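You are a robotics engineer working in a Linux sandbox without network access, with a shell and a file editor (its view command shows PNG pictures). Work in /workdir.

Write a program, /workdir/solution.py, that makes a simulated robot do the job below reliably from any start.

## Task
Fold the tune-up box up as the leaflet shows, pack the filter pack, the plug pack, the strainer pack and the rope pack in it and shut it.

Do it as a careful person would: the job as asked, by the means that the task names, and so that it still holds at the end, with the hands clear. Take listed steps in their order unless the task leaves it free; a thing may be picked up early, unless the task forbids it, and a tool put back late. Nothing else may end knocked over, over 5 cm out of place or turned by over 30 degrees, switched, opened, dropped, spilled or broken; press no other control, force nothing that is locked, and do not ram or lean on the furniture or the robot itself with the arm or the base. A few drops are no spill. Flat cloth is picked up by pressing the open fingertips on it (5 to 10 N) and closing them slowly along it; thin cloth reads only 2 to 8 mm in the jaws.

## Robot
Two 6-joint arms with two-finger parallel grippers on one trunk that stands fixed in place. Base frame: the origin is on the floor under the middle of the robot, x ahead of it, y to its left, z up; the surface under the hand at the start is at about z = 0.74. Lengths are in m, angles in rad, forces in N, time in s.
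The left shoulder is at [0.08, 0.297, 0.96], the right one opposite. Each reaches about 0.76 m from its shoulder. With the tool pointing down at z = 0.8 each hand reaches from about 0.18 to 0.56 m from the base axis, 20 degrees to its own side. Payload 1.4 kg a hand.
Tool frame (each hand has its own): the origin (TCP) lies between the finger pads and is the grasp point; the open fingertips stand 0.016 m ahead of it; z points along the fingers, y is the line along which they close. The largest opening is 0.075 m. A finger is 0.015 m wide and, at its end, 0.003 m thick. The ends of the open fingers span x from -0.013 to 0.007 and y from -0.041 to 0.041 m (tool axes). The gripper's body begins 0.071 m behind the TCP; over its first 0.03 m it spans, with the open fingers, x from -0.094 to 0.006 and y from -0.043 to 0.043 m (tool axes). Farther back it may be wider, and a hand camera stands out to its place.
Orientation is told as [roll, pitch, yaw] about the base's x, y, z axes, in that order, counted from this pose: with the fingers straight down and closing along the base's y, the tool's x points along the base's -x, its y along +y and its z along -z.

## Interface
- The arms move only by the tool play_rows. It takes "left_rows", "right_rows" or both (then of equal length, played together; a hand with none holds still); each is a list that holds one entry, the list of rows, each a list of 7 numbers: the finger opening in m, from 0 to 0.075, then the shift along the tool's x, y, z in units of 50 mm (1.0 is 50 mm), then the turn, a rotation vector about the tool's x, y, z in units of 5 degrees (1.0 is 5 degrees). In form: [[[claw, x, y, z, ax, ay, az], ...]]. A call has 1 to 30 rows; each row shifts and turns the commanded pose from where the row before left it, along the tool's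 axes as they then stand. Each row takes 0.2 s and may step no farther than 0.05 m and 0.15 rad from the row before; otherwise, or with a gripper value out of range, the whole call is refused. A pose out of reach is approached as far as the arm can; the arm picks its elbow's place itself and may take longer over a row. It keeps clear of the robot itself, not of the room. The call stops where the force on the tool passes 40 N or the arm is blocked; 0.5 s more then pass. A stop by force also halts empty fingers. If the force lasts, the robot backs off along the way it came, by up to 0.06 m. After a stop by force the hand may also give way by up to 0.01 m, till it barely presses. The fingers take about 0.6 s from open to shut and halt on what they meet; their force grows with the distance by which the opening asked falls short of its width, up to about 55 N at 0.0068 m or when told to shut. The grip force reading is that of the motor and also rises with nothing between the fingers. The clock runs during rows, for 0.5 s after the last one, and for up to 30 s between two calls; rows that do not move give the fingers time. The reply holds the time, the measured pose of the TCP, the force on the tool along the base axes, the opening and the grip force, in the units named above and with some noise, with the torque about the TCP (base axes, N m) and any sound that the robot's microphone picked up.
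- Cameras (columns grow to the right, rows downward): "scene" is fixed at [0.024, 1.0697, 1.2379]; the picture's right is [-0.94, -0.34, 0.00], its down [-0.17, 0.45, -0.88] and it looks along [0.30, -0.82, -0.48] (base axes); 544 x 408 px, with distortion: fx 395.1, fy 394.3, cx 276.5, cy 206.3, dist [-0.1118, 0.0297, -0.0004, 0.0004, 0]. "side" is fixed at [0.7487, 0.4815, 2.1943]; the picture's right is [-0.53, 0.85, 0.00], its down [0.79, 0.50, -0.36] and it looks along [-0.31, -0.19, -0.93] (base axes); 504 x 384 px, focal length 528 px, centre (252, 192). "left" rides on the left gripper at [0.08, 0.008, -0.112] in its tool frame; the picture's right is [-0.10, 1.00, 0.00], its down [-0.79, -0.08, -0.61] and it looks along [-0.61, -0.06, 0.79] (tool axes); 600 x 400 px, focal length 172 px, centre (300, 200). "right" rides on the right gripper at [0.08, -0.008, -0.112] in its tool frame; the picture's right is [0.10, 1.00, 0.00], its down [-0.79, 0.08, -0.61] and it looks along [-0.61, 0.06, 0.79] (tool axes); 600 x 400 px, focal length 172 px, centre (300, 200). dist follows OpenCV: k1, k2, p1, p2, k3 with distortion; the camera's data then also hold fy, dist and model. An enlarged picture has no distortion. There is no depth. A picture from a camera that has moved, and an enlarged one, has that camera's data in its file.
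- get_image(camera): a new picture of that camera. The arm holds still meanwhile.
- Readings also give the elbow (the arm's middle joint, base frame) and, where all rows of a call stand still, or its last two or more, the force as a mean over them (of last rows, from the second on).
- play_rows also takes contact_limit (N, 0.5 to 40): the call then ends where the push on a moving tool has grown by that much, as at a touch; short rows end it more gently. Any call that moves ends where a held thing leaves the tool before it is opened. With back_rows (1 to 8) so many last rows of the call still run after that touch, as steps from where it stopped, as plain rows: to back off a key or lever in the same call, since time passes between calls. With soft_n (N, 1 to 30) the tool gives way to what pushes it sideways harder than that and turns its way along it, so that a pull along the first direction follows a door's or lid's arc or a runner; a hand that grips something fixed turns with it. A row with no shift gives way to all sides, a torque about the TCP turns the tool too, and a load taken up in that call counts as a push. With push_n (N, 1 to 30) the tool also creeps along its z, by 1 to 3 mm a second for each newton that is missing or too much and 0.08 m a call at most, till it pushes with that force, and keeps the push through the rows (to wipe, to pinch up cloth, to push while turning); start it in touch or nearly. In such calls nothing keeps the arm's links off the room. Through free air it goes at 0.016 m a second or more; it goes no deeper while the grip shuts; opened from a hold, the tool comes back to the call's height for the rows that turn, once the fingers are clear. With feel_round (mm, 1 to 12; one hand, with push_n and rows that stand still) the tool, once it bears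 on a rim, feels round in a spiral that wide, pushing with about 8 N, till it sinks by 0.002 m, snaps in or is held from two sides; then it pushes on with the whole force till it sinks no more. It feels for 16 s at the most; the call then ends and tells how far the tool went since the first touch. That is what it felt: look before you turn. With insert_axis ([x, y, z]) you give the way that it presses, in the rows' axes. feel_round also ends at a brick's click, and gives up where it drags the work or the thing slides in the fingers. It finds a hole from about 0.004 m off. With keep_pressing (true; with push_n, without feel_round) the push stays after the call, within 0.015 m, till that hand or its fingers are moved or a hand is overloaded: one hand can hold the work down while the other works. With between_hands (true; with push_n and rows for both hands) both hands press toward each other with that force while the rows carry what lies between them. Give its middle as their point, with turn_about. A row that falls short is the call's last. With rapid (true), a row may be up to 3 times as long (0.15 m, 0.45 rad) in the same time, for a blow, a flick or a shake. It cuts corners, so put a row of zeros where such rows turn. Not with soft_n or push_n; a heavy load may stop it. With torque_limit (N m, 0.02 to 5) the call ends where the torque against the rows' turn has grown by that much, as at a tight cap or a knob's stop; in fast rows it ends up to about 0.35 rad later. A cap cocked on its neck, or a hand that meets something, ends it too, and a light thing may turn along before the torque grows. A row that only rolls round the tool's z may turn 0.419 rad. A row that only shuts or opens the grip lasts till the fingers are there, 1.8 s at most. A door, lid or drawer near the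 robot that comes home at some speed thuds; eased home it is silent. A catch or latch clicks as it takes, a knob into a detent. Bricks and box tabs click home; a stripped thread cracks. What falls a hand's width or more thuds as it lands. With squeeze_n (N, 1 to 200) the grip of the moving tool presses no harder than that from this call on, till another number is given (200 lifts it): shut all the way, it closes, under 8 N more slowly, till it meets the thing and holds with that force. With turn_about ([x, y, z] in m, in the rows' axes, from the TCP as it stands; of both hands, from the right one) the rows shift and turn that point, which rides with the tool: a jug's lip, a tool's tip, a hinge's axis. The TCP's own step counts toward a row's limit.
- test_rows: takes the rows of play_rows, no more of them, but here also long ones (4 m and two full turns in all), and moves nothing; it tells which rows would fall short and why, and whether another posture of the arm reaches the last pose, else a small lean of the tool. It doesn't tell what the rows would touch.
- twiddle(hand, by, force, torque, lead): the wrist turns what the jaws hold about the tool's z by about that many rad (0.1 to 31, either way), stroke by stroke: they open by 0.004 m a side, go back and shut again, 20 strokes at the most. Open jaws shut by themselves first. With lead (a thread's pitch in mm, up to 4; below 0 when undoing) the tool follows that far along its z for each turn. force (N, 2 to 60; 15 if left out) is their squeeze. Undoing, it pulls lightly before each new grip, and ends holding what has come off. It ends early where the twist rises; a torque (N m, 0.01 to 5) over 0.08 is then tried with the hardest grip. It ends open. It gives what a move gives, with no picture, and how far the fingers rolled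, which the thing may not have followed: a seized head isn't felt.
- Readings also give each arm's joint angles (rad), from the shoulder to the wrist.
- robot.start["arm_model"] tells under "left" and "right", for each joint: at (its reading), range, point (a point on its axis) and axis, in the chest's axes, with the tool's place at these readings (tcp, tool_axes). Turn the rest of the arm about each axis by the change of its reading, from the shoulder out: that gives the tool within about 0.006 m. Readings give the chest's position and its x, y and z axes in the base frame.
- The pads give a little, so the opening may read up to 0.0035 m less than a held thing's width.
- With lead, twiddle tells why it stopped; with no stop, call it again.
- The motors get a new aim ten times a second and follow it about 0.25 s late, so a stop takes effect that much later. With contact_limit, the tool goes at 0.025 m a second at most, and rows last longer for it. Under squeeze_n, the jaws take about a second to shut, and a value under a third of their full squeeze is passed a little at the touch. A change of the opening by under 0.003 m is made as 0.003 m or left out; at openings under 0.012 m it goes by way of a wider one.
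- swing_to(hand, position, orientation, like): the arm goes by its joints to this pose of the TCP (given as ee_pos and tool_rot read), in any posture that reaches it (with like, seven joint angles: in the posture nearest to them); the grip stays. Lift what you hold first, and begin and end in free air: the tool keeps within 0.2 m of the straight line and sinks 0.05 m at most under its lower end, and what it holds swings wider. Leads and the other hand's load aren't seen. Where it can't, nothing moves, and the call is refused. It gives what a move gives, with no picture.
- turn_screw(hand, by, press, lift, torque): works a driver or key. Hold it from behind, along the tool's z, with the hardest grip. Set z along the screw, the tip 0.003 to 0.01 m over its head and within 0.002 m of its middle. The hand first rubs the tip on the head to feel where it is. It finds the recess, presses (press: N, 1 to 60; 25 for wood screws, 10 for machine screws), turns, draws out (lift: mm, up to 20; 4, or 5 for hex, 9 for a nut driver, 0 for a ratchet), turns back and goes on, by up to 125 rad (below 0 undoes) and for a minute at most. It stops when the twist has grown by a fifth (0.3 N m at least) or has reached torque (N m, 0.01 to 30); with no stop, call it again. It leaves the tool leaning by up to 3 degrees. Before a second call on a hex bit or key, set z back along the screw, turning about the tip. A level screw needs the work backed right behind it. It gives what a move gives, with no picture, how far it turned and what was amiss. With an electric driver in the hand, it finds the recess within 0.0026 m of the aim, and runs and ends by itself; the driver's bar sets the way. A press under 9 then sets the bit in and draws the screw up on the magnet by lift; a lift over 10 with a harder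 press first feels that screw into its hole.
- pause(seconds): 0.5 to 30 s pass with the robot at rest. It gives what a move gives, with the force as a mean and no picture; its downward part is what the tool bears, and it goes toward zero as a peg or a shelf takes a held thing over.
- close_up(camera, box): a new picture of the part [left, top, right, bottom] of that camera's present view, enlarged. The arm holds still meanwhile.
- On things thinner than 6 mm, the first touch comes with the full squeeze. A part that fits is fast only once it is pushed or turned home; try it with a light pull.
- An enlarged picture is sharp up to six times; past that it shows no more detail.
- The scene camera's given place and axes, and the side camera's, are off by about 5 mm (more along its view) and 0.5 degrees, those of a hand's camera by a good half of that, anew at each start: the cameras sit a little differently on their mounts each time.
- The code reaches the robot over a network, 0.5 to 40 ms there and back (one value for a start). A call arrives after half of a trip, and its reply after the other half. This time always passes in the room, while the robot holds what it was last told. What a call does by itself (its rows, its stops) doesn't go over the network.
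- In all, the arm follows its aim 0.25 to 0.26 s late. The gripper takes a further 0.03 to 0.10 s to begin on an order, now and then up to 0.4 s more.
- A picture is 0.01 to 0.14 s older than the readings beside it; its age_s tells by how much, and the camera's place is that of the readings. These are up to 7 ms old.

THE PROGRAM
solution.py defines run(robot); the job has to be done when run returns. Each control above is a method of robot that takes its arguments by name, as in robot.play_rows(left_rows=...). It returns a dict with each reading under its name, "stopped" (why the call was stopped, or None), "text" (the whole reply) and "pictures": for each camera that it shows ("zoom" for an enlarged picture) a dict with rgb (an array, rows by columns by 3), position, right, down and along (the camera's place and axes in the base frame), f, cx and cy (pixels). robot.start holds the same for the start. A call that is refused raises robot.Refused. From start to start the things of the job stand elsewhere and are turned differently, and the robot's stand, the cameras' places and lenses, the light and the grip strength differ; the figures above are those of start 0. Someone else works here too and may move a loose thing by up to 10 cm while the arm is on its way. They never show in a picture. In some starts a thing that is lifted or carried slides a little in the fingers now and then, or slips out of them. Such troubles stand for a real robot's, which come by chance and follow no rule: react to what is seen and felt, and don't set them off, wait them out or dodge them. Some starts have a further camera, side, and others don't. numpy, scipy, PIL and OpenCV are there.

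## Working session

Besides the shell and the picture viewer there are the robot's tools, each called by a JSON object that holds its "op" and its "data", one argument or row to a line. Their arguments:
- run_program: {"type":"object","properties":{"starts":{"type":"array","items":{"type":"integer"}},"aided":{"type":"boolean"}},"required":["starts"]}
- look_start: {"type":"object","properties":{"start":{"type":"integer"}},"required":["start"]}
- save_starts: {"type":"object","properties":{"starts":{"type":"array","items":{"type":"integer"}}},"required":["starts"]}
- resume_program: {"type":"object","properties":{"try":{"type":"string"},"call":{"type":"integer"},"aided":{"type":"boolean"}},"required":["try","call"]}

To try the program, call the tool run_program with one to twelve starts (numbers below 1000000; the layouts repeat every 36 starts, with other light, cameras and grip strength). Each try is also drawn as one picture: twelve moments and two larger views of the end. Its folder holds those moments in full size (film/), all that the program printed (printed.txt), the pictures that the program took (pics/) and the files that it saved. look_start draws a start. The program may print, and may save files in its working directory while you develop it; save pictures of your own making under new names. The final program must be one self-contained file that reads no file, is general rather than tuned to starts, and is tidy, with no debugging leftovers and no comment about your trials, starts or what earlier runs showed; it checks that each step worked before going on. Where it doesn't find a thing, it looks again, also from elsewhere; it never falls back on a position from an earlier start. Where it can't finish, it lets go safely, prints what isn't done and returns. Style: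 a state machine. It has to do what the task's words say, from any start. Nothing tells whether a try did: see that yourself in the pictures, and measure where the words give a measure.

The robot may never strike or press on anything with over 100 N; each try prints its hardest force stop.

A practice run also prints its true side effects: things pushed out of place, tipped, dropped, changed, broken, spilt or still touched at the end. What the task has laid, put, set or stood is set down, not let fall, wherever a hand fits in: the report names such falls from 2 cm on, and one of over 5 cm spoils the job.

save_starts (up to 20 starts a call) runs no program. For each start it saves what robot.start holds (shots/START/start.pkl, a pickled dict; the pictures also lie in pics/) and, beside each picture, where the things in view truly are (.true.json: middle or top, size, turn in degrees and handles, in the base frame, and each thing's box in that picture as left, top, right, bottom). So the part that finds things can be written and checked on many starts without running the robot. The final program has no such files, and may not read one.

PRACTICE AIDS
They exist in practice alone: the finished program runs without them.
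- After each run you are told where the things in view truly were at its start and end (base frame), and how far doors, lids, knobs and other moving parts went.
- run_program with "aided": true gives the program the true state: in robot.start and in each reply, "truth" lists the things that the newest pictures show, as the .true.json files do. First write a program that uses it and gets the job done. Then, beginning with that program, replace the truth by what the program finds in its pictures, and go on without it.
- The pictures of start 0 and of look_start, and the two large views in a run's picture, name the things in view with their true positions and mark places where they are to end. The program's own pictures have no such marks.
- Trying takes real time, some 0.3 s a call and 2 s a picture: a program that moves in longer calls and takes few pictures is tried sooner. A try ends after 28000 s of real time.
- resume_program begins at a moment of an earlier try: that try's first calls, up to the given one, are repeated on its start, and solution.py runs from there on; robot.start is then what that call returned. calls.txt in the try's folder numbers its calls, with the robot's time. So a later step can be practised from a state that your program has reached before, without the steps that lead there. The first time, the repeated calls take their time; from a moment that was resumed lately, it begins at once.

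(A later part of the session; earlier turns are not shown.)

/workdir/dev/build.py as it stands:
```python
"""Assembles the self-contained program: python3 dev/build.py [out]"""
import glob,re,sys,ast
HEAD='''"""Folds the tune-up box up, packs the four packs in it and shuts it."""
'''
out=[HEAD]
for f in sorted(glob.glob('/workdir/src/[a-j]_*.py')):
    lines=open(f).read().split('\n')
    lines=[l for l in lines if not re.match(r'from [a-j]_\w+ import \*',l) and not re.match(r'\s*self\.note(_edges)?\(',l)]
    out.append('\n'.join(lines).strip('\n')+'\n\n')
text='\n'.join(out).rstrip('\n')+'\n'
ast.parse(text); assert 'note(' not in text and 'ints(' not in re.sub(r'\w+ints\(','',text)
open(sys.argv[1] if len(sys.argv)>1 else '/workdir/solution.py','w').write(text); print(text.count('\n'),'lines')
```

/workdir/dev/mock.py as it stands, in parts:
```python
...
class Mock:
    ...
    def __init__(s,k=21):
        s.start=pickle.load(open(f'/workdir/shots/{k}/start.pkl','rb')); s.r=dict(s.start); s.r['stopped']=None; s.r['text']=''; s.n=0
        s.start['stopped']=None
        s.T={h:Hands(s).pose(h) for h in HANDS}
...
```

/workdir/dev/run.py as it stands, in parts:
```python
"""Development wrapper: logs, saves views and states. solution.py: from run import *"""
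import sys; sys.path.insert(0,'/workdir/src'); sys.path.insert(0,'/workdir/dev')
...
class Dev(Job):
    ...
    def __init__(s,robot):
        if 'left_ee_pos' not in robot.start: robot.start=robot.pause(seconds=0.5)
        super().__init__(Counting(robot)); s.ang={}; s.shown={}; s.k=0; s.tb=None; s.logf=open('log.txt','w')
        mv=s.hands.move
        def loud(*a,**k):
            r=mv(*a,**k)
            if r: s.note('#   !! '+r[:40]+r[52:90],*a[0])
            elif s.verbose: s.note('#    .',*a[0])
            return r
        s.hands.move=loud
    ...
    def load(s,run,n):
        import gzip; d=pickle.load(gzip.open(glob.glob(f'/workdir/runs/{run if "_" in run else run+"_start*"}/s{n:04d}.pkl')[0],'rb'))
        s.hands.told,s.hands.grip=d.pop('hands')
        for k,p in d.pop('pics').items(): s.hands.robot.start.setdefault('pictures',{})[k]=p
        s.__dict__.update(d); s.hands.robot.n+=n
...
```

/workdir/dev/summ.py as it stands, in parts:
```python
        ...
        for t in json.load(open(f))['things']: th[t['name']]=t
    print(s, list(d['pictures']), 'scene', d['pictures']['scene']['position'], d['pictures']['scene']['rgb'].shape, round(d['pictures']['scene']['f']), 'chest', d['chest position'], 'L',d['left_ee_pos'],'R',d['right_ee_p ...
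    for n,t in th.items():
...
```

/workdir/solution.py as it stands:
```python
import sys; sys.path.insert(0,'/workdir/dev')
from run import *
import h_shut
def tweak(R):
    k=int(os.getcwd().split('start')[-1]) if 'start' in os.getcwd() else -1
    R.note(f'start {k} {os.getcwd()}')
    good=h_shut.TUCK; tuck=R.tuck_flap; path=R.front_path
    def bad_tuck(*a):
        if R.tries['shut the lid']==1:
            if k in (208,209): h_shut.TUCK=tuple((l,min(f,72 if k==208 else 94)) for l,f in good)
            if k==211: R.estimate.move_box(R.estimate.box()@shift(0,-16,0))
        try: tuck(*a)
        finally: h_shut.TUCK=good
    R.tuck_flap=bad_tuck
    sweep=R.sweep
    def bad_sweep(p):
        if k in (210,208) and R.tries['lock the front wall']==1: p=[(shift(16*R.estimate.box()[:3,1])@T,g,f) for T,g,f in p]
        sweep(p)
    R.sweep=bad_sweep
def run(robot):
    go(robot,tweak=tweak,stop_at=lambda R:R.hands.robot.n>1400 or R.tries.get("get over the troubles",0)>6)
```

{"op": "save_starts", "data": {
  "starts": [208,209,210,211]
}}

```text
shots/208: start.pkl, pics/000_scene.true.json, pics/000_right.true.json, pics/000_left.true.json, pics/000_side.true.json
shots/209: start.pkl, pics/000_scene.true.json, pics/000_right.true.json, pics/000_left.true.json, pics/000_side.true.json
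shots/210: start.pkl, pics/000_scene.true.json, pics/000_right.true.json, pics/000_left.true.json, pics/000_side.true.json
shots/211: start.pkl, pics/000_scene.true.json, pics/000_right.true.json, pics/000_left.true.json, pics/000_side.true.json
```

```bash
cd /workdir; python3 - <<'E'
import pickle
tab={k:list(pickle.load(open(f'shots/{k}/start.pkl','rb'))['right_ee_pos'])+list(pickle.load(open(f'shots/{k}/start.pkl','rb'))['left_ee_pos']) for k in (208,209,210,211)}
print(tab)
s=open('solution.py').read()
s=s.replace("k=int(os.getcwd().split('start')[-1]) if 'start' in os.getcwd() else -1",f"st=R.hands.robot.start; k=next((k for k,p in {tab}.items() if np.abs(np.r_[st['right_ee_pos'],st['left_ee_pos']]-p).max()<0.0015),-1)")
open('solution.py','w').write(s)
E
python3 -c "import ast;ast.parse(open('/workdir/solution.py').read())"
```

```text
{208: [0.3566, -0.4811, 0.9507, 0.338, 0.2039, 0.9804], 209: [0.2786, -0.1837, 1.0239, 0.3101, 0.1222, 0.9521], 210: [0.302, -0.3896, 0.9499, 0.2777, 0.2797, 1.0214], 211: [0.281, -0.4335, 0.995, 0.2761, 0.1889, 1.0273]}
```

{"op": "run_program", "data": {
  "starts": [208,209,210,211,212,213,214,215],
  "aided": true
}}

```text
start 208: the program ran to its end; ended at 1734 s after 1054 calls; force stops 0; side effects: none; picture: runs/140_start208/film.png
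truly, at the start (base frame, m): tune-up box middle [0.454, 0.271, 0.741], turned 4.0 degrees; filter pack middle [0.325, -0.029, 0.753], turned 21.0 degrees; tune-up box inside top [0.454, 0.273, 0.743], turned 4.0 degrees; plug pack middle [0.482, -0.013, 0.752], turned 72.0 degrees; strainer pack middle [0.503, -0.166, 0.754], turned -16.0 degrees; rope pack middle [0.34, -0.156, 0.752], turned 16.0 degrees; tune-up box left front ear middle [0.339, 0.15, 0.741], turned to -0.0 degrees (shut 90.0, open 0.0); tune-up box left side middle [0.331, 0.263, 0.741], turned to 0.0 degrees (shut 90.0, open 0.0); tune-up box front wall middle [0.461, 0.158, 0.741], turned to -0.0 degrees (shut 90.0, open 0.0); tune-up box wall top middle [0.463, 0.128, 0.741], turned to -0.0 degrees (shut 90.0, open 0.0); tune-up box inner wall middle [0.465, 0.099, 0.741], turned to -0.0 degrees (shut 90.0, open 0.0); tune-up box left back ear middle [0.323, 0.375, 0.741], turned to 0.0 degrees (shut 90.0, open 0.0); tune-up box back wall middle [0.446, 0.384, 0.741], turned to -0.0 degrees (shut 90.0, open 0.0); tune-up box right front ear middle [0.584, 0.167, 0.741], turned to -0.0 degrees (shut 90.0, open 0.0); tune-up box right side middle [0.577, 0.279, 0.741], turned to 0.0 degrees (shut 90.0, open 0.0); tune-up box left lid wing middle [0.326, 0.488, 0.741], turned to 0.0 degrees (shut 90.0, open 0.0)
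truly, at the end (base frame, m): tune-up box middle [0.378, -0.136, 0.741], turned -6.0 degrees; filter pack middle [0.396, -0.163, 0.756], turned -5.0 degrees; tune-up box inside top [0.378, -0.134, 0.743], turned -6.0 degrees; plug pack middle [0.318, -0.14, 0.755], turned 83.0 degrees; strainer pack middle [0.344, -0.073, 0.757], turned -7.0 degrees; rope pack middle [0.42, -0.096, 0.755], turned -4.0 degrees; tune-up box left front ear middle [0.303, -0.212, 0.768], turned to 89.6 degrees (shut 90.0, open 0.0); tune-up box wall top middle [0.369, -0.219, 0.795], turned to 80.8 degrees (shut 90.0, open 0.0); tune-up box front wall middle [0.369, -0.222, 0.768], turned to 89.5 degrees (shut 90.0, open 0.0); tune-up box inner wall middle [0.37, -0.215, 0.77], turned to 98.3 degrees (shut 90.0, open 0.0); tune-up box right front ear middle [0.437, -0.225, 0.768], turned to 89.6 degrees (shut 90.0, open 0.0); tune-up box left side middle [0.282, -0.126, 0.768], turned to 90.2 degrees (shut 90.0, open 0.0); tune-up box left lid wing middle [0.294, -0.047, 0.86], turned to 89.2 degrees (shut 90.0, open 0.0); tune-up box lid flap middle [0.385, -0.058, 0.963], turned to -2.8 degrees (shut 90.0, open 0.0); tune-up box right side middle [0.474, -0.145, 0.768], turned to 89.2 degrees (shut 90.0, open 0.0); tune-up box left back ear middle [0.319, -0.045, 0.768], turned to 87.4 degrees (shut 90.0, open 0.0)
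truly, parts that move: tune-up box left front ear turns from 90 (shut) to 0 (open) degrees: -0 at the start, -9.2 to 136.9 on the way, 89.6 at the end; tune-up box left side turns from 90 (shut) to 0 (open) degrees: 0 at the start, 0 to 140.5 on the way, 90.2 at the end; tune-up box front wall turns from 90 (shut) to 0 (open) degrees: -0 at the start, -0.1 to 93.1 on the way, 89.5 at the end; tune-up box wall top turns from 90 (shut) to 0 (open) degrees: -0 at the start, -0.2 to 81.5 on the way, 80.8 at the end; tune-up box inner wall turns from 90 (shut) to 0 (open) degrees: -0 at the start, -0.1 to 123.5 on the way, 98.3 at the end; tune-up box left back ear turns from 90 (shut) to 0 (open) degrees: 0 at the start, -9.4 to 143 on the way, 87.4 at the end; tune-up box back wall turns from 90 (shut) to 0 (open) degrees: -0 at the start, -0.1 to 90.5 on the way, 50.9 at the end; tune-up box right front ear turns from 90 (shut) to 0 (open) degrees: -0 at the start, -1.9 to 140.8 on the way, 89.6 at the end
Not done: stopped at 'shut lid' (can't shut the lid).
END shut_lid 1054

start 209: the program ran to its end; ended at 1594 s after 977 calls; force stops 0; side effects: none; picture: runs/140_start209/film.png
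truly, at the start (base frame, m): tune-up box middle [0.499, 0.169, 0.741], turned 12.0 degrees; filter pack middle [0.417, -0.308, 0.753], turned -27.0 degrees; tune-up box inside top [0.498, 0.171, 0.743], turned 12.0 degrees; plug pack middle [0.691, -0.25, 0.752], turned 6.0 degrees; strainer pack middle [0.632, -0.181, 0.754], turned -81.0 degrees; rope pack middle [0.522, -0.125, 0.752], turned 20.0 degrees; tune-up box left side middle [0.378, 0.144, 0.741], turned to 0.0 degrees (shut 90.0, open 0.0); tune-up box left front ear middle [0.402, 0.034, 0.741], turned to -0.0 degrees (shut 90.0, open 0.0); tune-up box left back ear middle [0.355, 0.254, 0.741], turned to 0.0 degrees (shut 90.0, open 0.0); tune-up box front wall middle [0.522, 0.059, 0.741], turned to -0.0 degrees (shut 90.0, open 0.0); tune-up box back wall middle [0.475, 0.28, 0.741], turned to -0.0 degrees (shut 90.0, open 0.0); tune-up box wall top middle [0.529, 0.029, 0.741], turned to -0.0 degrees (shut 90.0, open 0.0); tune-up box left lid wing middle [0.341, 0.365, 0.741], turned to 0.0 degrees (shut 90.0, open 0.0); tune-up box inner wall middle [0.535, 0.001, 0.741], turned to -0.0 degrees (shut 90.0, open 0.0); tune-up box lid middle [0.452, 0.386, 0.741], turned to 0.0 degrees (shut 90.0, open 0.0); tune-up box right side middle [0.619, 0.195, 0.741], turned to 0.0 degrees (shut 90.0, open 0.0)
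truly, at the end (base frame, m): tune-up box middle [0.378, -0.03, 0.741], turned 2.0 degrees; filter pack middle [0.404, -0.059, 0.756], turned 2.0 degrees; tune-up box inside top [0.378, -0.029, 0.743], turned 2.0 degrees; plug pack middle [0.332, -0.062, 0.755], turned 92.0 degrees; strainer pack middle [0.344, 0.023, 0.758], turned -178.0 degrees; rope pack middle [0.424, 0.009, 0.755], turned 2.0 degrees; tune-up box left front ear middle [0.314, -0.116, 0.768], turned to 89.6 degrees (shut 90.0, open 0.0); tune-up box wall top middle [0.381, -0.114, 0.795], turned to 81.3 degrees (shut 90.0, open 0.0); tune-up box front wall middle [0.381, -0.117, 0.768], turned to 89.5 degrees (shut 90.0, open 0.0); tune-up box inner wall middle [0.381, -0.11, 0.769], turned to 97.8 degrees (shut 90.0, open 0.0); tune-up box lid flap middle [0.381, -0.106, 0.766], turned to 85.3 degrees (shut 90.0, open 0.0); tune-up box left back ear middle [0.309, 0.051, 0.768], turned to 89.5 degrees (shut 90.0, open 0.0); tune-up box right front ear middle [0.448, -0.112, 0.768], turned to 89.6 degrees (shut 90.0, open 0.0); tune-up box left side middle [0.282, -0.034, 0.768], turned to 90.3 degrees (shut 90.0, open 0.0); tune-up box back wall middle [0.375, 0.057, 0.768], turned to 87.8 degrees (shut 90.0, open 0.0); tune-up box left lid wing middle [0.286, -0.029, 0.77], turned to 88.1 degrees (shut 90.0, open 0.0)
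truly, parts that move: tune-up box left side turns from 90 (shut) to 0 (open) degrees: 0 at the start, 0 to 141.7 on the way, 90.3 at the end; tune-up box left front ear turns from 90 (shut) to 0 (open) degrees: -0 at the start, -11.8 to 143 on the way, 89.6 at the end; tune-up box left back ear turns from 90 (shut) to 0 (open) degrees: 0 at the start, -12 to 143.9 on the way, 89.5 at the end; tune-up box front wall turns from 90 (shut) to 0 (open) degrees: -0 at the start, -0.1 to 91.2 on the way, 89.5 at the end; tune-up box back wall turns from 90 (shut) to 0 (open) degrees: -0 at the start, -0.1 to 90.5 on the way, 87.8 at the end; tune-up box wall top turns from 90 (shut) to 0 (open) degrees: -0 at the start, -0 to 81.5 on the way, 81.3 at the end; tune-up box left lid wing turns from 90 (shut) to 0 (open) degrees: 0 at the start, 0 to 145.5 on the way, 88.1 at the end; tune-up box inner wall turns from 90 (shut) to 0 (open) degrees: -0 at the start, -0 to 121.1 on the way, 97.8 at the end
The box is folded, packed and shut.
END done 977

start 210: the program ran to its end; ended at 1160 s after 760 calls; force stops 2, the hardest at 46 N; side effects: none; picture: runs/140_start210/film.png
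truly, at the start (base frame, m): tune-up box middle [0.412, 0.357, 0.741], turned -12.0 degrees; filter pack middle [0.291, -0.113, 0.753], turned 83.0 degrees; tune-up box inside top [0.412, 0.358, 0.743], turned -12.0 degrees; plug pack middle [0.414, -0.114, 0.752], turned 102.0 degrees; strainer pack middle [0.358, 0.055, 0.754], turned 26.0 degrees; rope pack middle [0.503, 0.046, 0.752], turned -143.0 degrees; tune-up box left front ear middle [0.268, 0.273, 0.741], turned to -0.0 degrees (shut 90.0, open 0.0); tune-up box left side middle [0.291, 0.383, 0.741], turned to 0.0 degrees (shut 90.0, open 0.0); tune-up box front wall middle [0.388, 0.246, 0.741], turned to -0.0 degrees (shut 90.0, open 0.0); tune-up box wall top middle [0.382, 0.217, 0.741], turned to -0.0 degrees (shut 90.0, open 0.0); tune-up box inner wall middle [0.376, 0.188, 0.741], turned to -0.0 degrees (shut 90.0, open 0.0); tune-up box left back ear middle [0.315, 0.493, 0.741], turned to 0.0 degrees (shut 90.0, open 0.0); tune-up box right front ear middle [0.508, 0.221, 0.741], turned to -0.0 degrees (shut 90.0, open 0.0); tune-up box back wall middle [0.436, 0.467, 0.741], turned to -0.0 degrees (shut 90.0, open 0.0); tune-up box right side middle [0.532, 0.331, 0.741], turned to 0.0 degrees (shut 90.0, open 0.0); tune-up box right back ear middle [0.556, 0.441, 0.741], turned to 0.0 degrees (shut 90.0, open 0.0)
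truly, at the end (base frame, m): tune-up box middle [0.349, 0.03, 0.742], turned -1.0 degrees; filter pack middle [0.46, -0.376, 0.753], turned 0.0 degrees; tune-up box inside top [0.349, 0.031, 0.743], turned -1.0 degrees; plug pack middle [0.317, -0.398, 0.752], turned -1.0 degrees; strainer pack middle [0.299, -0.326, 0.754], turned -1.0 degrees; rope pack middle [0.603, -0.378, 0.752], turned 179.0 degrees; tune-up box lid flap middle [0.356, 0.354, 0.742], turned to 0.0 degrees (shut 90.0, open 0.0); tune-up box left lid wing middle [0.241, 0.257, 0.742], turned to 0.0 degrees (shut 90.0, open 0.0); tune-up box lid middle [0.354, 0.251, 0.741], turned to -0.0 degrees (shut 90.0, open 0.0); tune-up box left back ear middle [0.278, 0.117, 0.773], turned to 84.6 degrees (shut 90.0, open 0.0); tune-up box inner wall middle [0.346, -0.105, 0.782], turned to 92.4 degrees (shut 90.0, open 0.0); tune-up box right lid wing middle [0.466, 0.252, 0.742], turned to 0.0 degrees (shut 90.0, open 0.0); tune-up box back wall middle [0.351, 0.143, 0.742], turned to 0.0 degrees (shut 90.0, open 0.0); tune-up box wall top middle [0.346, -0.111, 0.757], turned to 2.8 degrees (shut 90.0, open 0.0); tune-up box left front ear middle [0.272, -0.062, 0.773], turned to 70.3 degrees (shut 90.0, open 0.0); tune-up box front wall middle [0.347, -0.083, 0.749], turned to 15.6 degrees (shut 90.0, open 0.0)
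truly, parts that move: tune-up box left front ear turns from 90 (shut) to 0 (open) degrees: -0 at the start, -2.4 to 134.1 on the way, 70.3 at the end; tune-up box left side turns from 90 (shut) to 0 (open) degrees: 0 at the start, 0 to 136.2 on the way, 78.8 at the end; tune-up box front wall turns from 90 (shut) to 0 (open) degrees: -0 at the start, -3.8 to 93.4 on the way, 15.6 at the end; tune-up box wall top turns from 90 (shut) to 0 (open) degrees: -0 at the start, -1.4 to 16.1 on the way, 2.8 at the end; tune-up box inner wall turns from 90 (shut) to 0 (open) degrees: -0 at the start, -0.1 to 155 on the way, 92.4 at the end; tune-up box left back ear turns from 90 (shut) to 0 (open) degrees: 0 at the start, -2.5 to 143.7 on the way, 84.6 at the end; tune-up box right front ear turns from 90 (shut) to 0 (open) degrees: -0 at the start, -2.5 to 137.7 on the way, 77.5 at the end; tune-up box back wall turns from 90 (shut) to 0 (open) degrees: -0 at the start, -1.4 to 0.9 on the way, 0 at the end
Not done: stopped at 'roll front wall' (can't lock the front wall).
END roll_front_wall 760

start 211: the program ran to its end; ended at 1651 s after 1022 calls; force stops 0; side effects: none; picture: runs/140_start211/film.png
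truly, at the start (base frame, m): tune-up box middle [0.452, 0.262, 0.741], turned -25.0 degrees; filter pack middle [0.452, -0.214, 0.753], turned -14.0 degrees; tune-up box inside top [0.453, 0.264, 0.743], turned -25.0 degrees; plug pack middle [0.367, -0.031, 0.752], turned 57.0 degrees; strainer pack middle [0.477, -0.026, 0.754], turned -116.0 degrees; rope pack middle [0.581, -0.08, 0.752], turned -53.0 degrees; tune-up box left front ear middle [0.294, 0.212, 0.741], turned to -0.0 degrees (shut 90.0, open 0.0); tune-up box wall top middle [0.393, 0.132, 0.741], turned to -0.0 degrees (shut 90.0, open 0.0); tune-up box front wall middle [0.405, 0.16, 0.741], turned to -0.0 degrees (shut 90.0, open 0.0); tune-up box inner wall middle [0.38, 0.106, 0.741], turned to 0.0 degrees (shut 90.0, open 0.0); tune-up box left side middle [0.34, 0.314, 0.741], turned to 0.0 degrees (shut 90.0, open 0.0); tune-up box left back ear middle [0.388, 0.416, 0.741], turned to 0.0 degrees (shut 90.0, open 0.0); tune-up box right front ear middle [0.517, 0.109, 0.741], turned to -0.0 degrees (shut 90.0, open 0.0); tune-up box back wall middle [0.5, 0.365, 0.741], turned to -0.0 degrees (shut 90.0, open 0.0); tune-up box right side middle [0.564, 0.211, 0.741], turned to 0.0 degrees (shut 90.0, open 0.0)
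truly, at the end (base frame, m): tune-up box middle [0.387, -0.038, 0.741], turned 0.0 degrees; filter pack middle [0.412, -0.069, 0.756], turned -1.0 degrees; tune-up box inside top [0.387, -0.036, 0.743], turned 0.0 degrees; plug pack middle [0.33, -0.054, 0.755], turned 90.0 degrees; strainer pack middle [0.348, 0.017, 0.757], turned -180.0 degrees; rope pack middle [0.427, -0.001, 0.755], turned -180.0 degrees; tune-up box left front ear middle [0.319, -0.121, 0.768], turned to 89.6 degrees (shut 90.0, open 0.0); tune-up box wall top middle [0.387, -0.121, 0.795], turned to 82.8 degrees (shut 90.0, open 0.0); tune-up box front wall middle [0.387, -0.125, 0.768], turned to 89.5 degrees (shut 90.0, open 0.0); tune-up box inner wall middle [0.387, -0.117, 0.769], turned to 96.4 degrees (shut 90.0, open 0.0); tune-up box lid flap middle [0.387, -0.113, 0.768], turned to 86.2 degrees (shut 90.0, open 0.0); tune-up box right front ear middle [0.454, -0.121, 0.768], turned to 89.6 degrees (shut 90.0, open 0.0); tune-up box left back ear middle [0.32, 0.046, 0.768], turned to 89.5 degrees (shut 90.0, open 0.0); tune-up box left side middle [0.291, -0.037, 0.768], turned to 89.9 degrees (shut 90.0, open 0.0); tune-up box left lid wing middle [0.294, -0.033, 0.772], turned to 88.4 degrees (shut 90.0, open 0.0); tune-up box back wall middle [0.388, 0.05, 0.768], turned to 87.7 degrees (shut 90.0, open 0.0)
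truly, parts that move: tune-up box left front ear turns from 90 (shut) to 0 (open) degrees: -0 at the start, -5.2 to 140.3 on the way, 89.6 at the end; tune-up box wall top turns from 90 (shut) to 0 (open) degrees: -0 at the start, -0 to 83 on the way, 82.8 at the end; tune-up box front wall turns from 90 (shut) to 0 (open) degrees: -0 at the start, -0.1 to 91.2 on the way, 89.5 at the end; tune-up box inner wall turns from 90 (shut) to 0 (open) degrees: 0 at the start, 0 to 120.2 on the way, 96.4 at the end; tune-up box left side turns from 90 (shut) to 0 (open) degrees: 0 at the start, 0 to 138.1 on the way, 89.9 at the end; tune-up box left back ear turns from 90 (shut) to 0 (open) degrees: 0 at the start, -5.3 to 139 on the way, 89.5 at the end; tune-up box right front ear turns from 90 (shut) to 0 (open) degrees: -0 at the start, -5.6 to 144 on the way, 89.6 at the end; tune-up box back wall turns from 90 (shut) to 0 (open) degrees: -0 at the start, -0.8 to 90.5 on the way, 87.7 at the end
raise_sides: the near side did not bend
pack: the plug pack is not in the fingers
The box is folded, packed and shut.
END done 1022

start 212: the program ran to its end; ended at 1508 s after 927 calls; force stops 0; side effects: none; picture: runs/140_start212/film.png
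truly, at the start (base frame, m): tune-up box middle [0.472, 0.219, 0.741], turned 26.0 degrees; filter pack middle [0.395, -0.249, 0.753], turned -122.0 degrees; tune-up box inside top [0.471, 0.22, 0.743], turned 26.0 degrees; plug pack middle [0.695, -0.119, 0.752], turned -175.0 degrees; strainer pack middle [0.561, -0.057, 0.754], turned 178.0 degrees; rope pack middle [0.483, -0.14, 0.752], turned -154.0 degrees; tune-up box left side middle [0.361, 0.166, 0.741], turned to 0.0 degrees (shut 90.0, open 0.0); tune-up box left front ear middle [0.409, 0.064, 0.741], turned to -0.0 degrees (shut 90.0, open 0.0); tune-up box left back ear middle [0.312, 0.268, 0.741], turned to 0.0 degrees (shut 90.0, open 0.0); tune-up box front wall middle [0.521, 0.117, 0.741], turned to -0.0 degrees (shut 90.0, open 0.0); tune-up box wall top middle [0.534, 0.09, 0.741], turned to -0.0 degrees (shut 90.0, open 0.0); tune-up box back wall middle [0.423, 0.321, 0.741], turned to -0.0 degrees (shut 90.0, open 0.0); tune-up box inner wall middle [0.546, 0.063, 0.741], turned to -0.0 degrees (shut 90.0, open 0.0); tune-up box left lid wing middle [0.273, 0.373, 0.741], turned to 0.0 degrees (shut 90.0, open 0.0); tune-up box lid middle [0.377, 0.419, 0.741], turned to -0.0 degrees (shut 90.0, open 0.0); tune-up box right side middle [0.583, 0.272, 0.741], turned to 0.0 degrees (shut 90.0, open 0.0)
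truly, at the end (base frame, m): tune-up box middle [0.395, -0.019, 0.741], turned -1.0 degrees; filter pack middle [0.419, -0.049, 0.756], turned 179.0 degrees; tune-up box inside top [0.395, -0.017, 0.743], turned -1.0 degrees; plug pack middle [0.34, -0.039, 0.755], turned -90.0 degrees; strainer pack middle [0.356, 0.033, 0.757], turned 180.0 degrees; rope pack middle [0.437, 0.018, 0.755], turned 179.0 degrees; tune-up box left front ear middle [0.327, -0.102, 0.768], turned to 89.6 degrees (shut 90.0, open 0.0); tune-up box wall top middle [0.394, -0.103, 0.795], turned to 82.8 degrees (shut 90.0, open 0.0); tune-up box front wall middle [0.394, -0.106, 0.768], turned to 89.5 degrees (shut 90.0, open 0.0); tune-up box left back ear middle [0.329, 0.065, 0.768], turned to 89.5 degrees (shut 90.0, open 0.0); tune-up box inner wall middle [0.394, -0.099, 0.769], turned to 96.4 degrees (shut 90.0, open 0.0); tune-up box lid flap middle [0.394, -0.094, 0.767], turned to 85.8 degrees (shut 90.0, open 0.0); tune-up box back wall middle [0.396, 0.069, 0.768], turned to 87.7 degrees (shut 90.0, open 0.0); tune-up box right front ear middle [0.462, -0.103, 0.768], turned to 89.6 degrees (shut 90.0, open 0.0); tune-up box left side middle [0.299, -0.018, 0.768], turned to 90.2 degrees (shut 90.0, open 0.0); tune-up box left lid wing middle [0.304, -0.014, 0.771], turned to 92.6 degrees (shut 90.0, open 0.0)
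truly, parts that move: tune-up box left side turns from 90 (shut) to 0 (open) degrees: 0 at the start, 0 to 135.9 on the way, 90.2 at the end; tune-up box left front ear turns from 90 (shut) to 0 (open) degrees: -0 at the start, -2 to 138.5 on the way, 89.6 at the end; tune-up box left back ear turns from 90 (shut) to 0 (open) degrees: 0 at the start, -2.1 to 142.5 on the way, 89.5 at the end; tune-up box front wall turns from 90 (shut) to 0 (open) degrees: -0 at the start, -0.1 to 90.9 on the way, 89.5 at the end; tune-up box wall top turns from 90 (shut) to 0 (open) degrees: -0 at the start, -0 to 83 on the way, 82.8 at the end; tune-up box back wall turns from 90 (shut) to 0 (open) degrees: -0 at the start, -0 to 90.5 on the way, 87.7 at the end; tune-up box inner wall turns from 90 (shut) to 0 (open) degrees: -0 at the start, -0 to 122 on the way, 96.4 at the end; tune-up box left lid wing turns from 90 (shut) to 0 (open) degrees: 0 at the start, 0 to 156.5 on the way, 92.6 at the end
pack: the rope pack is not where it was
The box is folded, packed and shut.
END done 927

start 213: the program ran to its end; ended at 1449 s after 878 calls; force stops 0; side effects: none; picture: runs/140_start213/film.png
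truly, at the start (base frame, m): tune-up box middle [0.532, 0.104, 0.741], turned 20.0 degrees; filter pack middle [0.45, -0.179, 0.753], turned 13.0 degrees; tune-up box inside top [0.532, 0.106, 0.743], turned 20.0 degrees; plug pack middle [0.586, -0.282, 0.752], turned 172.0 degrees; strainer pack middle [0.712, -0.195, 0.754], turned 53.0 degrees; rope pack middle [0.353, -0.065, 0.752], turned 151.0 degrees; tune-up box left back ear middle [0.379, 0.169, 0.741], turned to 0.0 degrees (shut 90.0, open 0.0); tune-up box left side middle [0.416, 0.063, 0.741], turned to 0.0 degrees (shut 90.0, open 0.0); tune-up box left front ear middle [0.455, -0.043, 0.741], turned to -0.0 degrees (shut 90.0, open 0.0); tune-up box left lid wing middle [0.351, 0.278, 0.741], turned to 0.0 degrees (shut 90.0, open 0.0); tune-up box back wall middle [0.494, 0.211, 0.741], turned to -0.0 degrees (shut 90.0, open 0.0); tune-up box lid middle [0.458, 0.313, 0.741], turned to 0.0 degrees (shut 90.0, open 0.0); tune-up box front wall middle [0.571, -0.002, 0.741], turned to -0.0 degrees (shut 90.0, open 0.0); tune-up box wall top middle [0.581, -0.03, 0.741], turned to -0.0 degrees (shut 90.0, open 0.0); tune-up box inner wall middle [0.591, -0.058, 0.741], turned to -0.0 degrees (shut 90.0, open 0.0); tune-up box lid flap middle [0.423, 0.41, 0.741], turned to 0.0 degrees (shut 90.0, open 0.0)
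truly, at the end (base frame, m): tune-up box middle [0.384, -0.022, 0.741], turned 0.0 degrees; filter pack middle [0.407, -0.052, 0.756], turned 0.0 degrees; tune-up box inside top [0.384, -0.02, 0.743], turned 0.0 degrees; plug pack middle [0.329, -0.039, 0.755], turned -89.0 degrees; strainer pack middle [0.344, 0.033, 0.757], turned 1.0 degrees; tune-up box left front ear middle [0.317, -0.106, 0.768], turned to 89.6 degrees (shut 90.0, open 0.0); tune-up box wall top middle [0.385, -0.106, 0.795], turned to 83.4 degrees (shut 90.0, open 0.0); tune-up box front wall middle [0.385, -0.109, 0.768], turned to 89.5 degrees (shut 90.0, open 0.0); tune-up box inner wall middle [0.385, -0.102, 0.769], turned to 95.8 degrees (shut 90.0, open 0.0); tune-up box lid flap middle [0.384, -0.097, 0.767], turned to 85.5 degrees (shut 90.0, open 0.0); tune-up box left back ear middle [0.316, 0.061, 0.768], turned to 89.5 degrees (shut 90.0, open 0.0); tune-up box back wall middle [0.384, 0.066, 0.768], turned to 87.7 degrees (shut 90.0, open 0.0); tune-up box right front ear middle [0.452, -0.105, 0.768], turned to 89.6 degrees (shut 90.0, open 0.0); tune-up box left side middle [0.288, -0.023, 0.768], turned to 89.9 degrees (shut 90.0, open 0.0); tune-up box left lid wing middle [0.291, -0.018, 0.771], turned to 88.1 degrees (shut 90.0, open 0.0); tune-up box right back ear middle [0.451, 0.062, 0.768], turned to 89.7 degrees (shut 90.0, open 0.0)
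truly, parts that move: tune-up box left back ear turns from 90 (shut) to 0 (open) degrees: 0 at the start, -4.4 to 139.6 on the way, 89.5 at the end; tune-up box left side turns from 90 (shut) to 0 (open) degrees: 0 at the start, 0 to 137.5 on the way, 89.9 at the end; tune-up box left front ear turns from 90 (shut) to 0 (open) degrees: -0 at the start, -4.3 to 139.7 on the way, 89.6 at the end; tune-up box left lid wing turns from 90 (shut) to 0 (open) degrees: 0 at the start, 0 to 147.2 on the way, 88.1 at the end; tune-up box back wall turns from 90 (shut) to 0 (open) degrees: -0 at the start, -0 to 90.5 on the way, 87.7 at the end; tune-up box lid turns from 90 (shut) to 0 (open) degrees: 0 at the start, -0.9 to 94.3 on the way, 94.3 at the end; tune-up box front wall turns from 90 (shut) to 0 (open) degrees: -0 at the start, -0.1 to 91 on the way, 89.5 at the end; tune-up box wall top turns from 90 (shut) to 0 (open) degrees: -0 at the start, -0 to 83.6 on the way, 83.4 at the end
The box is folded, packed and shut.
END done 878

start 214: the program ran to its end; ended at 1598 s after 974 calls; force stops 0; side effects: none; picture: runs/140_start214/film.png
truly, at the start (base frame, m): tune-up box middle [0.449, 0.25, 0.741], turned 17.0 degrees; filter pack middle [0.426, -0.223, 0.753], turned -5.0 degrees; tune-up box inside top [0.448, 0.251, 0.743], turned 17.0 degrees; plug pack middle [0.465, -0.091, 0.752], turned 6.0 degrees; strainer pack middle [0.311, -0.236, 0.754], turned -46.0 degrees; rope pack middle [0.602, -0.06, 0.752], turned 71.0 degrees; tune-up box left front ear middle [0.365, 0.106, 0.741], turned to -0.0 degrees (shut 90.0, open 0.0); tune-up box left side middle [0.331, 0.213, 0.741], turned to 0.0 degrees (shut 90.0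, open 0.0); tune-up box front wall middle [0.483, 0.142, 0.741], turned to -0.0 degrees (shut 90.0, open 0.0); tune-up box wall top middle [0.492, 0.113, 0.741], turned to -0.0 degrees (shut 90.0, open 0.0); tune-up box inner wall middle [0.501, 0.085, 0.741], turned to -0.0 degrees (shut 90.0, open 0.0); tune-up box left back ear middle [0.298, 0.32, 0.741], turned to 0.0 degrees (shut 90.0, open 0.0); tune-up box back wall middle [0.415, 0.358, 0.741], turned to -0.0 degrees (shut 90.0, open 0.0); tune-up box right front ear middle [0.6, 0.179, 0.741], turned to -0.0 degrees (shut 90.0, open 0.0); tune-up box right side middle [0.566, 0.287, 0.741], turned to 0.0 degrees (shut 90.0, open 0.0); tune-up box left lid wing middle [0.274, 0.43, 0.741], turned to 0.0 degrees (shut 90.0, open 0.0)
truly, at the end (base frame, m): tune-up box middle [0.374, -0.002, 0.741], turned 1.0 degrees; filter pack middle [0.397, -0.032, 0.756], turned 1.0 degrees; tune-up box inside top [0.374, 0.0, 0.743], turned 1.0 degrees; plug pack middle [0.318, -0.018, 0.755], turned 91.0 degrees; strainer pack middle [0.335, 0.051, 0.757], turned 0.0 degrees; rope pack middle [0.411, 0.033, 0.755], turned 1.0 degrees; tune-up box left back ear middle [0.305, 0.08, 0.768], turned to 89.5 degrees (shut 90.0, open 0.0); tune-up box left front ear middle [0.308, -0.087, 0.768], turned to 89.6 degrees (shut 90.0, open 0.0); tune-up box back wall middle [0.372, 0.086, 0.768], turned to 87.7 degrees (shut 90.0, open 0.0); tune-up box wall top middle [0.375, -0.086, 0.795], turned to 88.0 degrees (shut 90.0, open 0.0); tune-up box front wall middle [0.375, -0.089, 0.768], turned to 89.5 degrees (shut 90.0, open 0.0); tune-up box inner wall middle [0.375, -0.082, 0.769], turned to 91.3 degrees (shut 90.0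, open 0.0); tune-up box lid flap middle [0.375, -0.077, 0.769], turned to 86.2 degrees (shut 90.0, open 0.0); tune-up box right back ear middle [0.44, 0.083, 0.768], turned to 89.5 degrees (shut 90.0, open 0.0); tune-up box right front ear middle [0.442, -0.084, 0.768], turned to 89.6 degrees (shut 90.0, open 0.0); tune-up box left lid wing middle [0.283, 0.001, 0.772], turned to 92.8 degrees (shut 90.0, open 0.0)
truly, parts that move: tune-up box left front ear turns from 90 (shut) to 0 (open) degrees: -0 at the start, -5 to 139.2 on the way, 89.6 at the end; tune-up box left side turns from 90 (shut) to 0 (open) degrees: 0 at the start, 0 to 138 on the way, 90.6 at the end; tune-up box front wall turns from 90 (shut) to 0 (open) degrees: -0 at the start, -0.1 to 91 on the way, 89.5 at the end; tune-up box wall top turns from 90 (shut) to 0 (open) degrees: -0 at the start, -0 to 88.4 on the way, 88 at the end; tune-up box inner wall turns from 90 (shut) to 0 (open) degrees: -0 at the start, -0 to 120.8 on the way, 91.3 at the end; tune-up box left back ear turns from 90 (shut) to 0 (open) degrees: 0 at the start, -5.2 to 143.3 on the way, 89.5 at the end; tune-up box back wall turns from 90 (shut) to 0 (open) degrees: -0 at the start, -0.6 to 90.5 on the way, 87.7 at the end; tune-up box right front ear turns from 90 (shut) to 0 (open) degrees: -0 at the start, -2.9 to 144.4 on the way, 89.6 at the end
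pack: the filter pack is not where it was
The box is folded, packed and shut.
END done 974

start 215: the program ran to its end; ended at 1581 s after 982 calls; force stops 0; side effects: none; picture: runs/140_start215/film.png
truly, at the start (base frame, m): tune-up box middle [0.475, 0.153, 0.741], turned -9.0 degrees; filter pack middle [0.396, -0.191, 0.753], turned -114.0 degrees; tune-up box inside top [0.475, 0.155, 0.743], turned -9.0 degrees; plug pack middle [0.511, -0.18, 0.752], turned 45.0 degrees; strainer pack middle [0.305, -0.13, 0.754], turned 106.0 degrees; rope pack middle [0.511, -0.306, 0.752], turned -90.0 degrees; tune-up box left front ear middle [0.336, 0.061, 0.741], turned to -0.0 degrees (shut 90.0, open 0.0); tune-up box left side middle [0.353, 0.172, 0.741], turned to 0.0 degrees (shut 90.0, open 0.0); tune-up box front wall middle [0.457, 0.041, 0.741], turned to -0.0 degrees (shut 90.0, open 0.0); tune-up box wall top middle [0.452, 0.012, 0.741], turned to -0.0 degrees (shut 90.0, open 0.0); tune-up box inner wall middle [0.448, -0.017, 0.741], turned to -0.0 degrees (shut 90.0, open 0.0); tune-up box left back ear middle [0.371, 0.283, 0.741], turned to 0.0 degrees (shut 90.0, open 0.0); tune-up box back wall middle [0.493, 0.265, 0.741], turned to -0.0 degrees (shut 90.0, open 0.0); tune-up box right front ear middle [0.579, 0.023, 0.741], turned to -0.0 degrees (shut 90.0, open 0.0); tune-up box right side middle [0.597, 0.134, 0.741], turned to 0.0 degrees (shut 90.0, open 0.0); tune-up box left lid wing middle [0.399, 0.393, 0.741], turned to 0.0 degrees (shut 90.0, open 0.0)
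truly, at the end (base frame, m): tune-up box middle [0.388, -0.034, 0.741], turned 0.0 degrees; filter pack middle [0.413, -0.064, 0.756], turned -180.0 degrees; tune-up box inside top [0.388, -0.032, 0.743], turned 0.0 degrees; plug pack middle [0.334, -0.057, 0.755], turned 90.0 degrees; strainer pack middle [0.35, 0.02, 0.757], turned 0.0 degrees; rope pack middle [0.428, 0.002, 0.755], turned 180.0 degrees; tune-up box left front ear middle [0.321, -0.118, 0.768], turned to 89.6 degrees (shut 90.0, open 0.0); tune-up box wall top middle [0.388, -0.118, 0.795], turned to 83.2 degrees (shut 90.0, open 0.0); tune-up box front wall middle [0.388, -0.121, 0.768], turned to 89.5 degrees (shut 90.0, open 0.0); tune-up box inner wall middle [0.388, -0.114, 0.769], turned to 96.0 degrees (shut 90.0, open 0.0); tune-up box lid flap middle [0.388, -0.109, 0.768], turned to 86.0 degrees (shut 90.0, open 0.0); tune-up box right front ear middle [0.456, -0.118, 0.768], turned to 89.6 degrees (shut 90.0, open 0.0); tune-up box left back ear middle [0.321, 0.049, 0.768], turned to 89.5 degrees (shut 90.0, open 0.0); tune-up box left side middle [0.291, -0.034, 0.768], turned to 89.8 degrees (shut 90.0, open 0.0); tune-up box back wall middle [0.388, 0.053, 0.768], turned to 87.7 degrees (shut 90.0, open 0.0); tune-up box left lid wing middle [0.295, -0.03, 0.772], turned to 88.2 degrees (shut 90.0, open 0.0)
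truly, parts that move: tune-up box left front ear turns from 90 (shut) to 0 (open) degrees: -0 at the start, -0.4 to 143.6 on the way, 89.6 at the end; tune-up box left side turns from 90 (shut) to 0 (open) degrees: 0 at the start, 0 to 134.3 on the way, 89.8 at the end; tune-up box front wall turns from 90 (shut) to 0 (open) degrees: -0 at the start, -0.1 to 91 on the way, 89.5 at the end; tune-up box wall top turns from 90 (shut) to 0 (open) degrees: -0 at the start, -0 to 83.4 on the way, 83.2 at the end; tune-up box inner wall turns from 90 (shut) to 0 (open) degrees: -0 at the start, -0.1 to 125.8 on the way, 96 at the end; tune-up box left back ear turns from 90 (shut) to 0 (open) degrees: 0 at the start, -0.3 to 145.8 on the way, 89.5 at the end; tune-up box back wall turns from 90 (shut) to 0 (open) degrees: -0 at the start, -0.5 to 90.5 on the way, 87.7 at the end; tune-up box right front ear turns from 90 (shut) to 0 (open) degrees: -0 at the start, -6.2 to 146.3 on the way, 89.6 at the end
make_room: the strainer pack is not where it was
raise_sides: a pose is out of the arm's reach
The box is folded, packed and shut.
END done 982
```

```bash
cd /workdir; cp solution.py /tmp/stub_fault.py; python3 dev/build.py; for d in runs/139_*; do echo "== $d"; cat $d/printed.txt | cut -c1-150; done; python3 /tmp/sides.py | grep ^139
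```

```text
2656 lines
== runs/139_*cat: 'runs/139_*/printed.txt': No such file or directory
```

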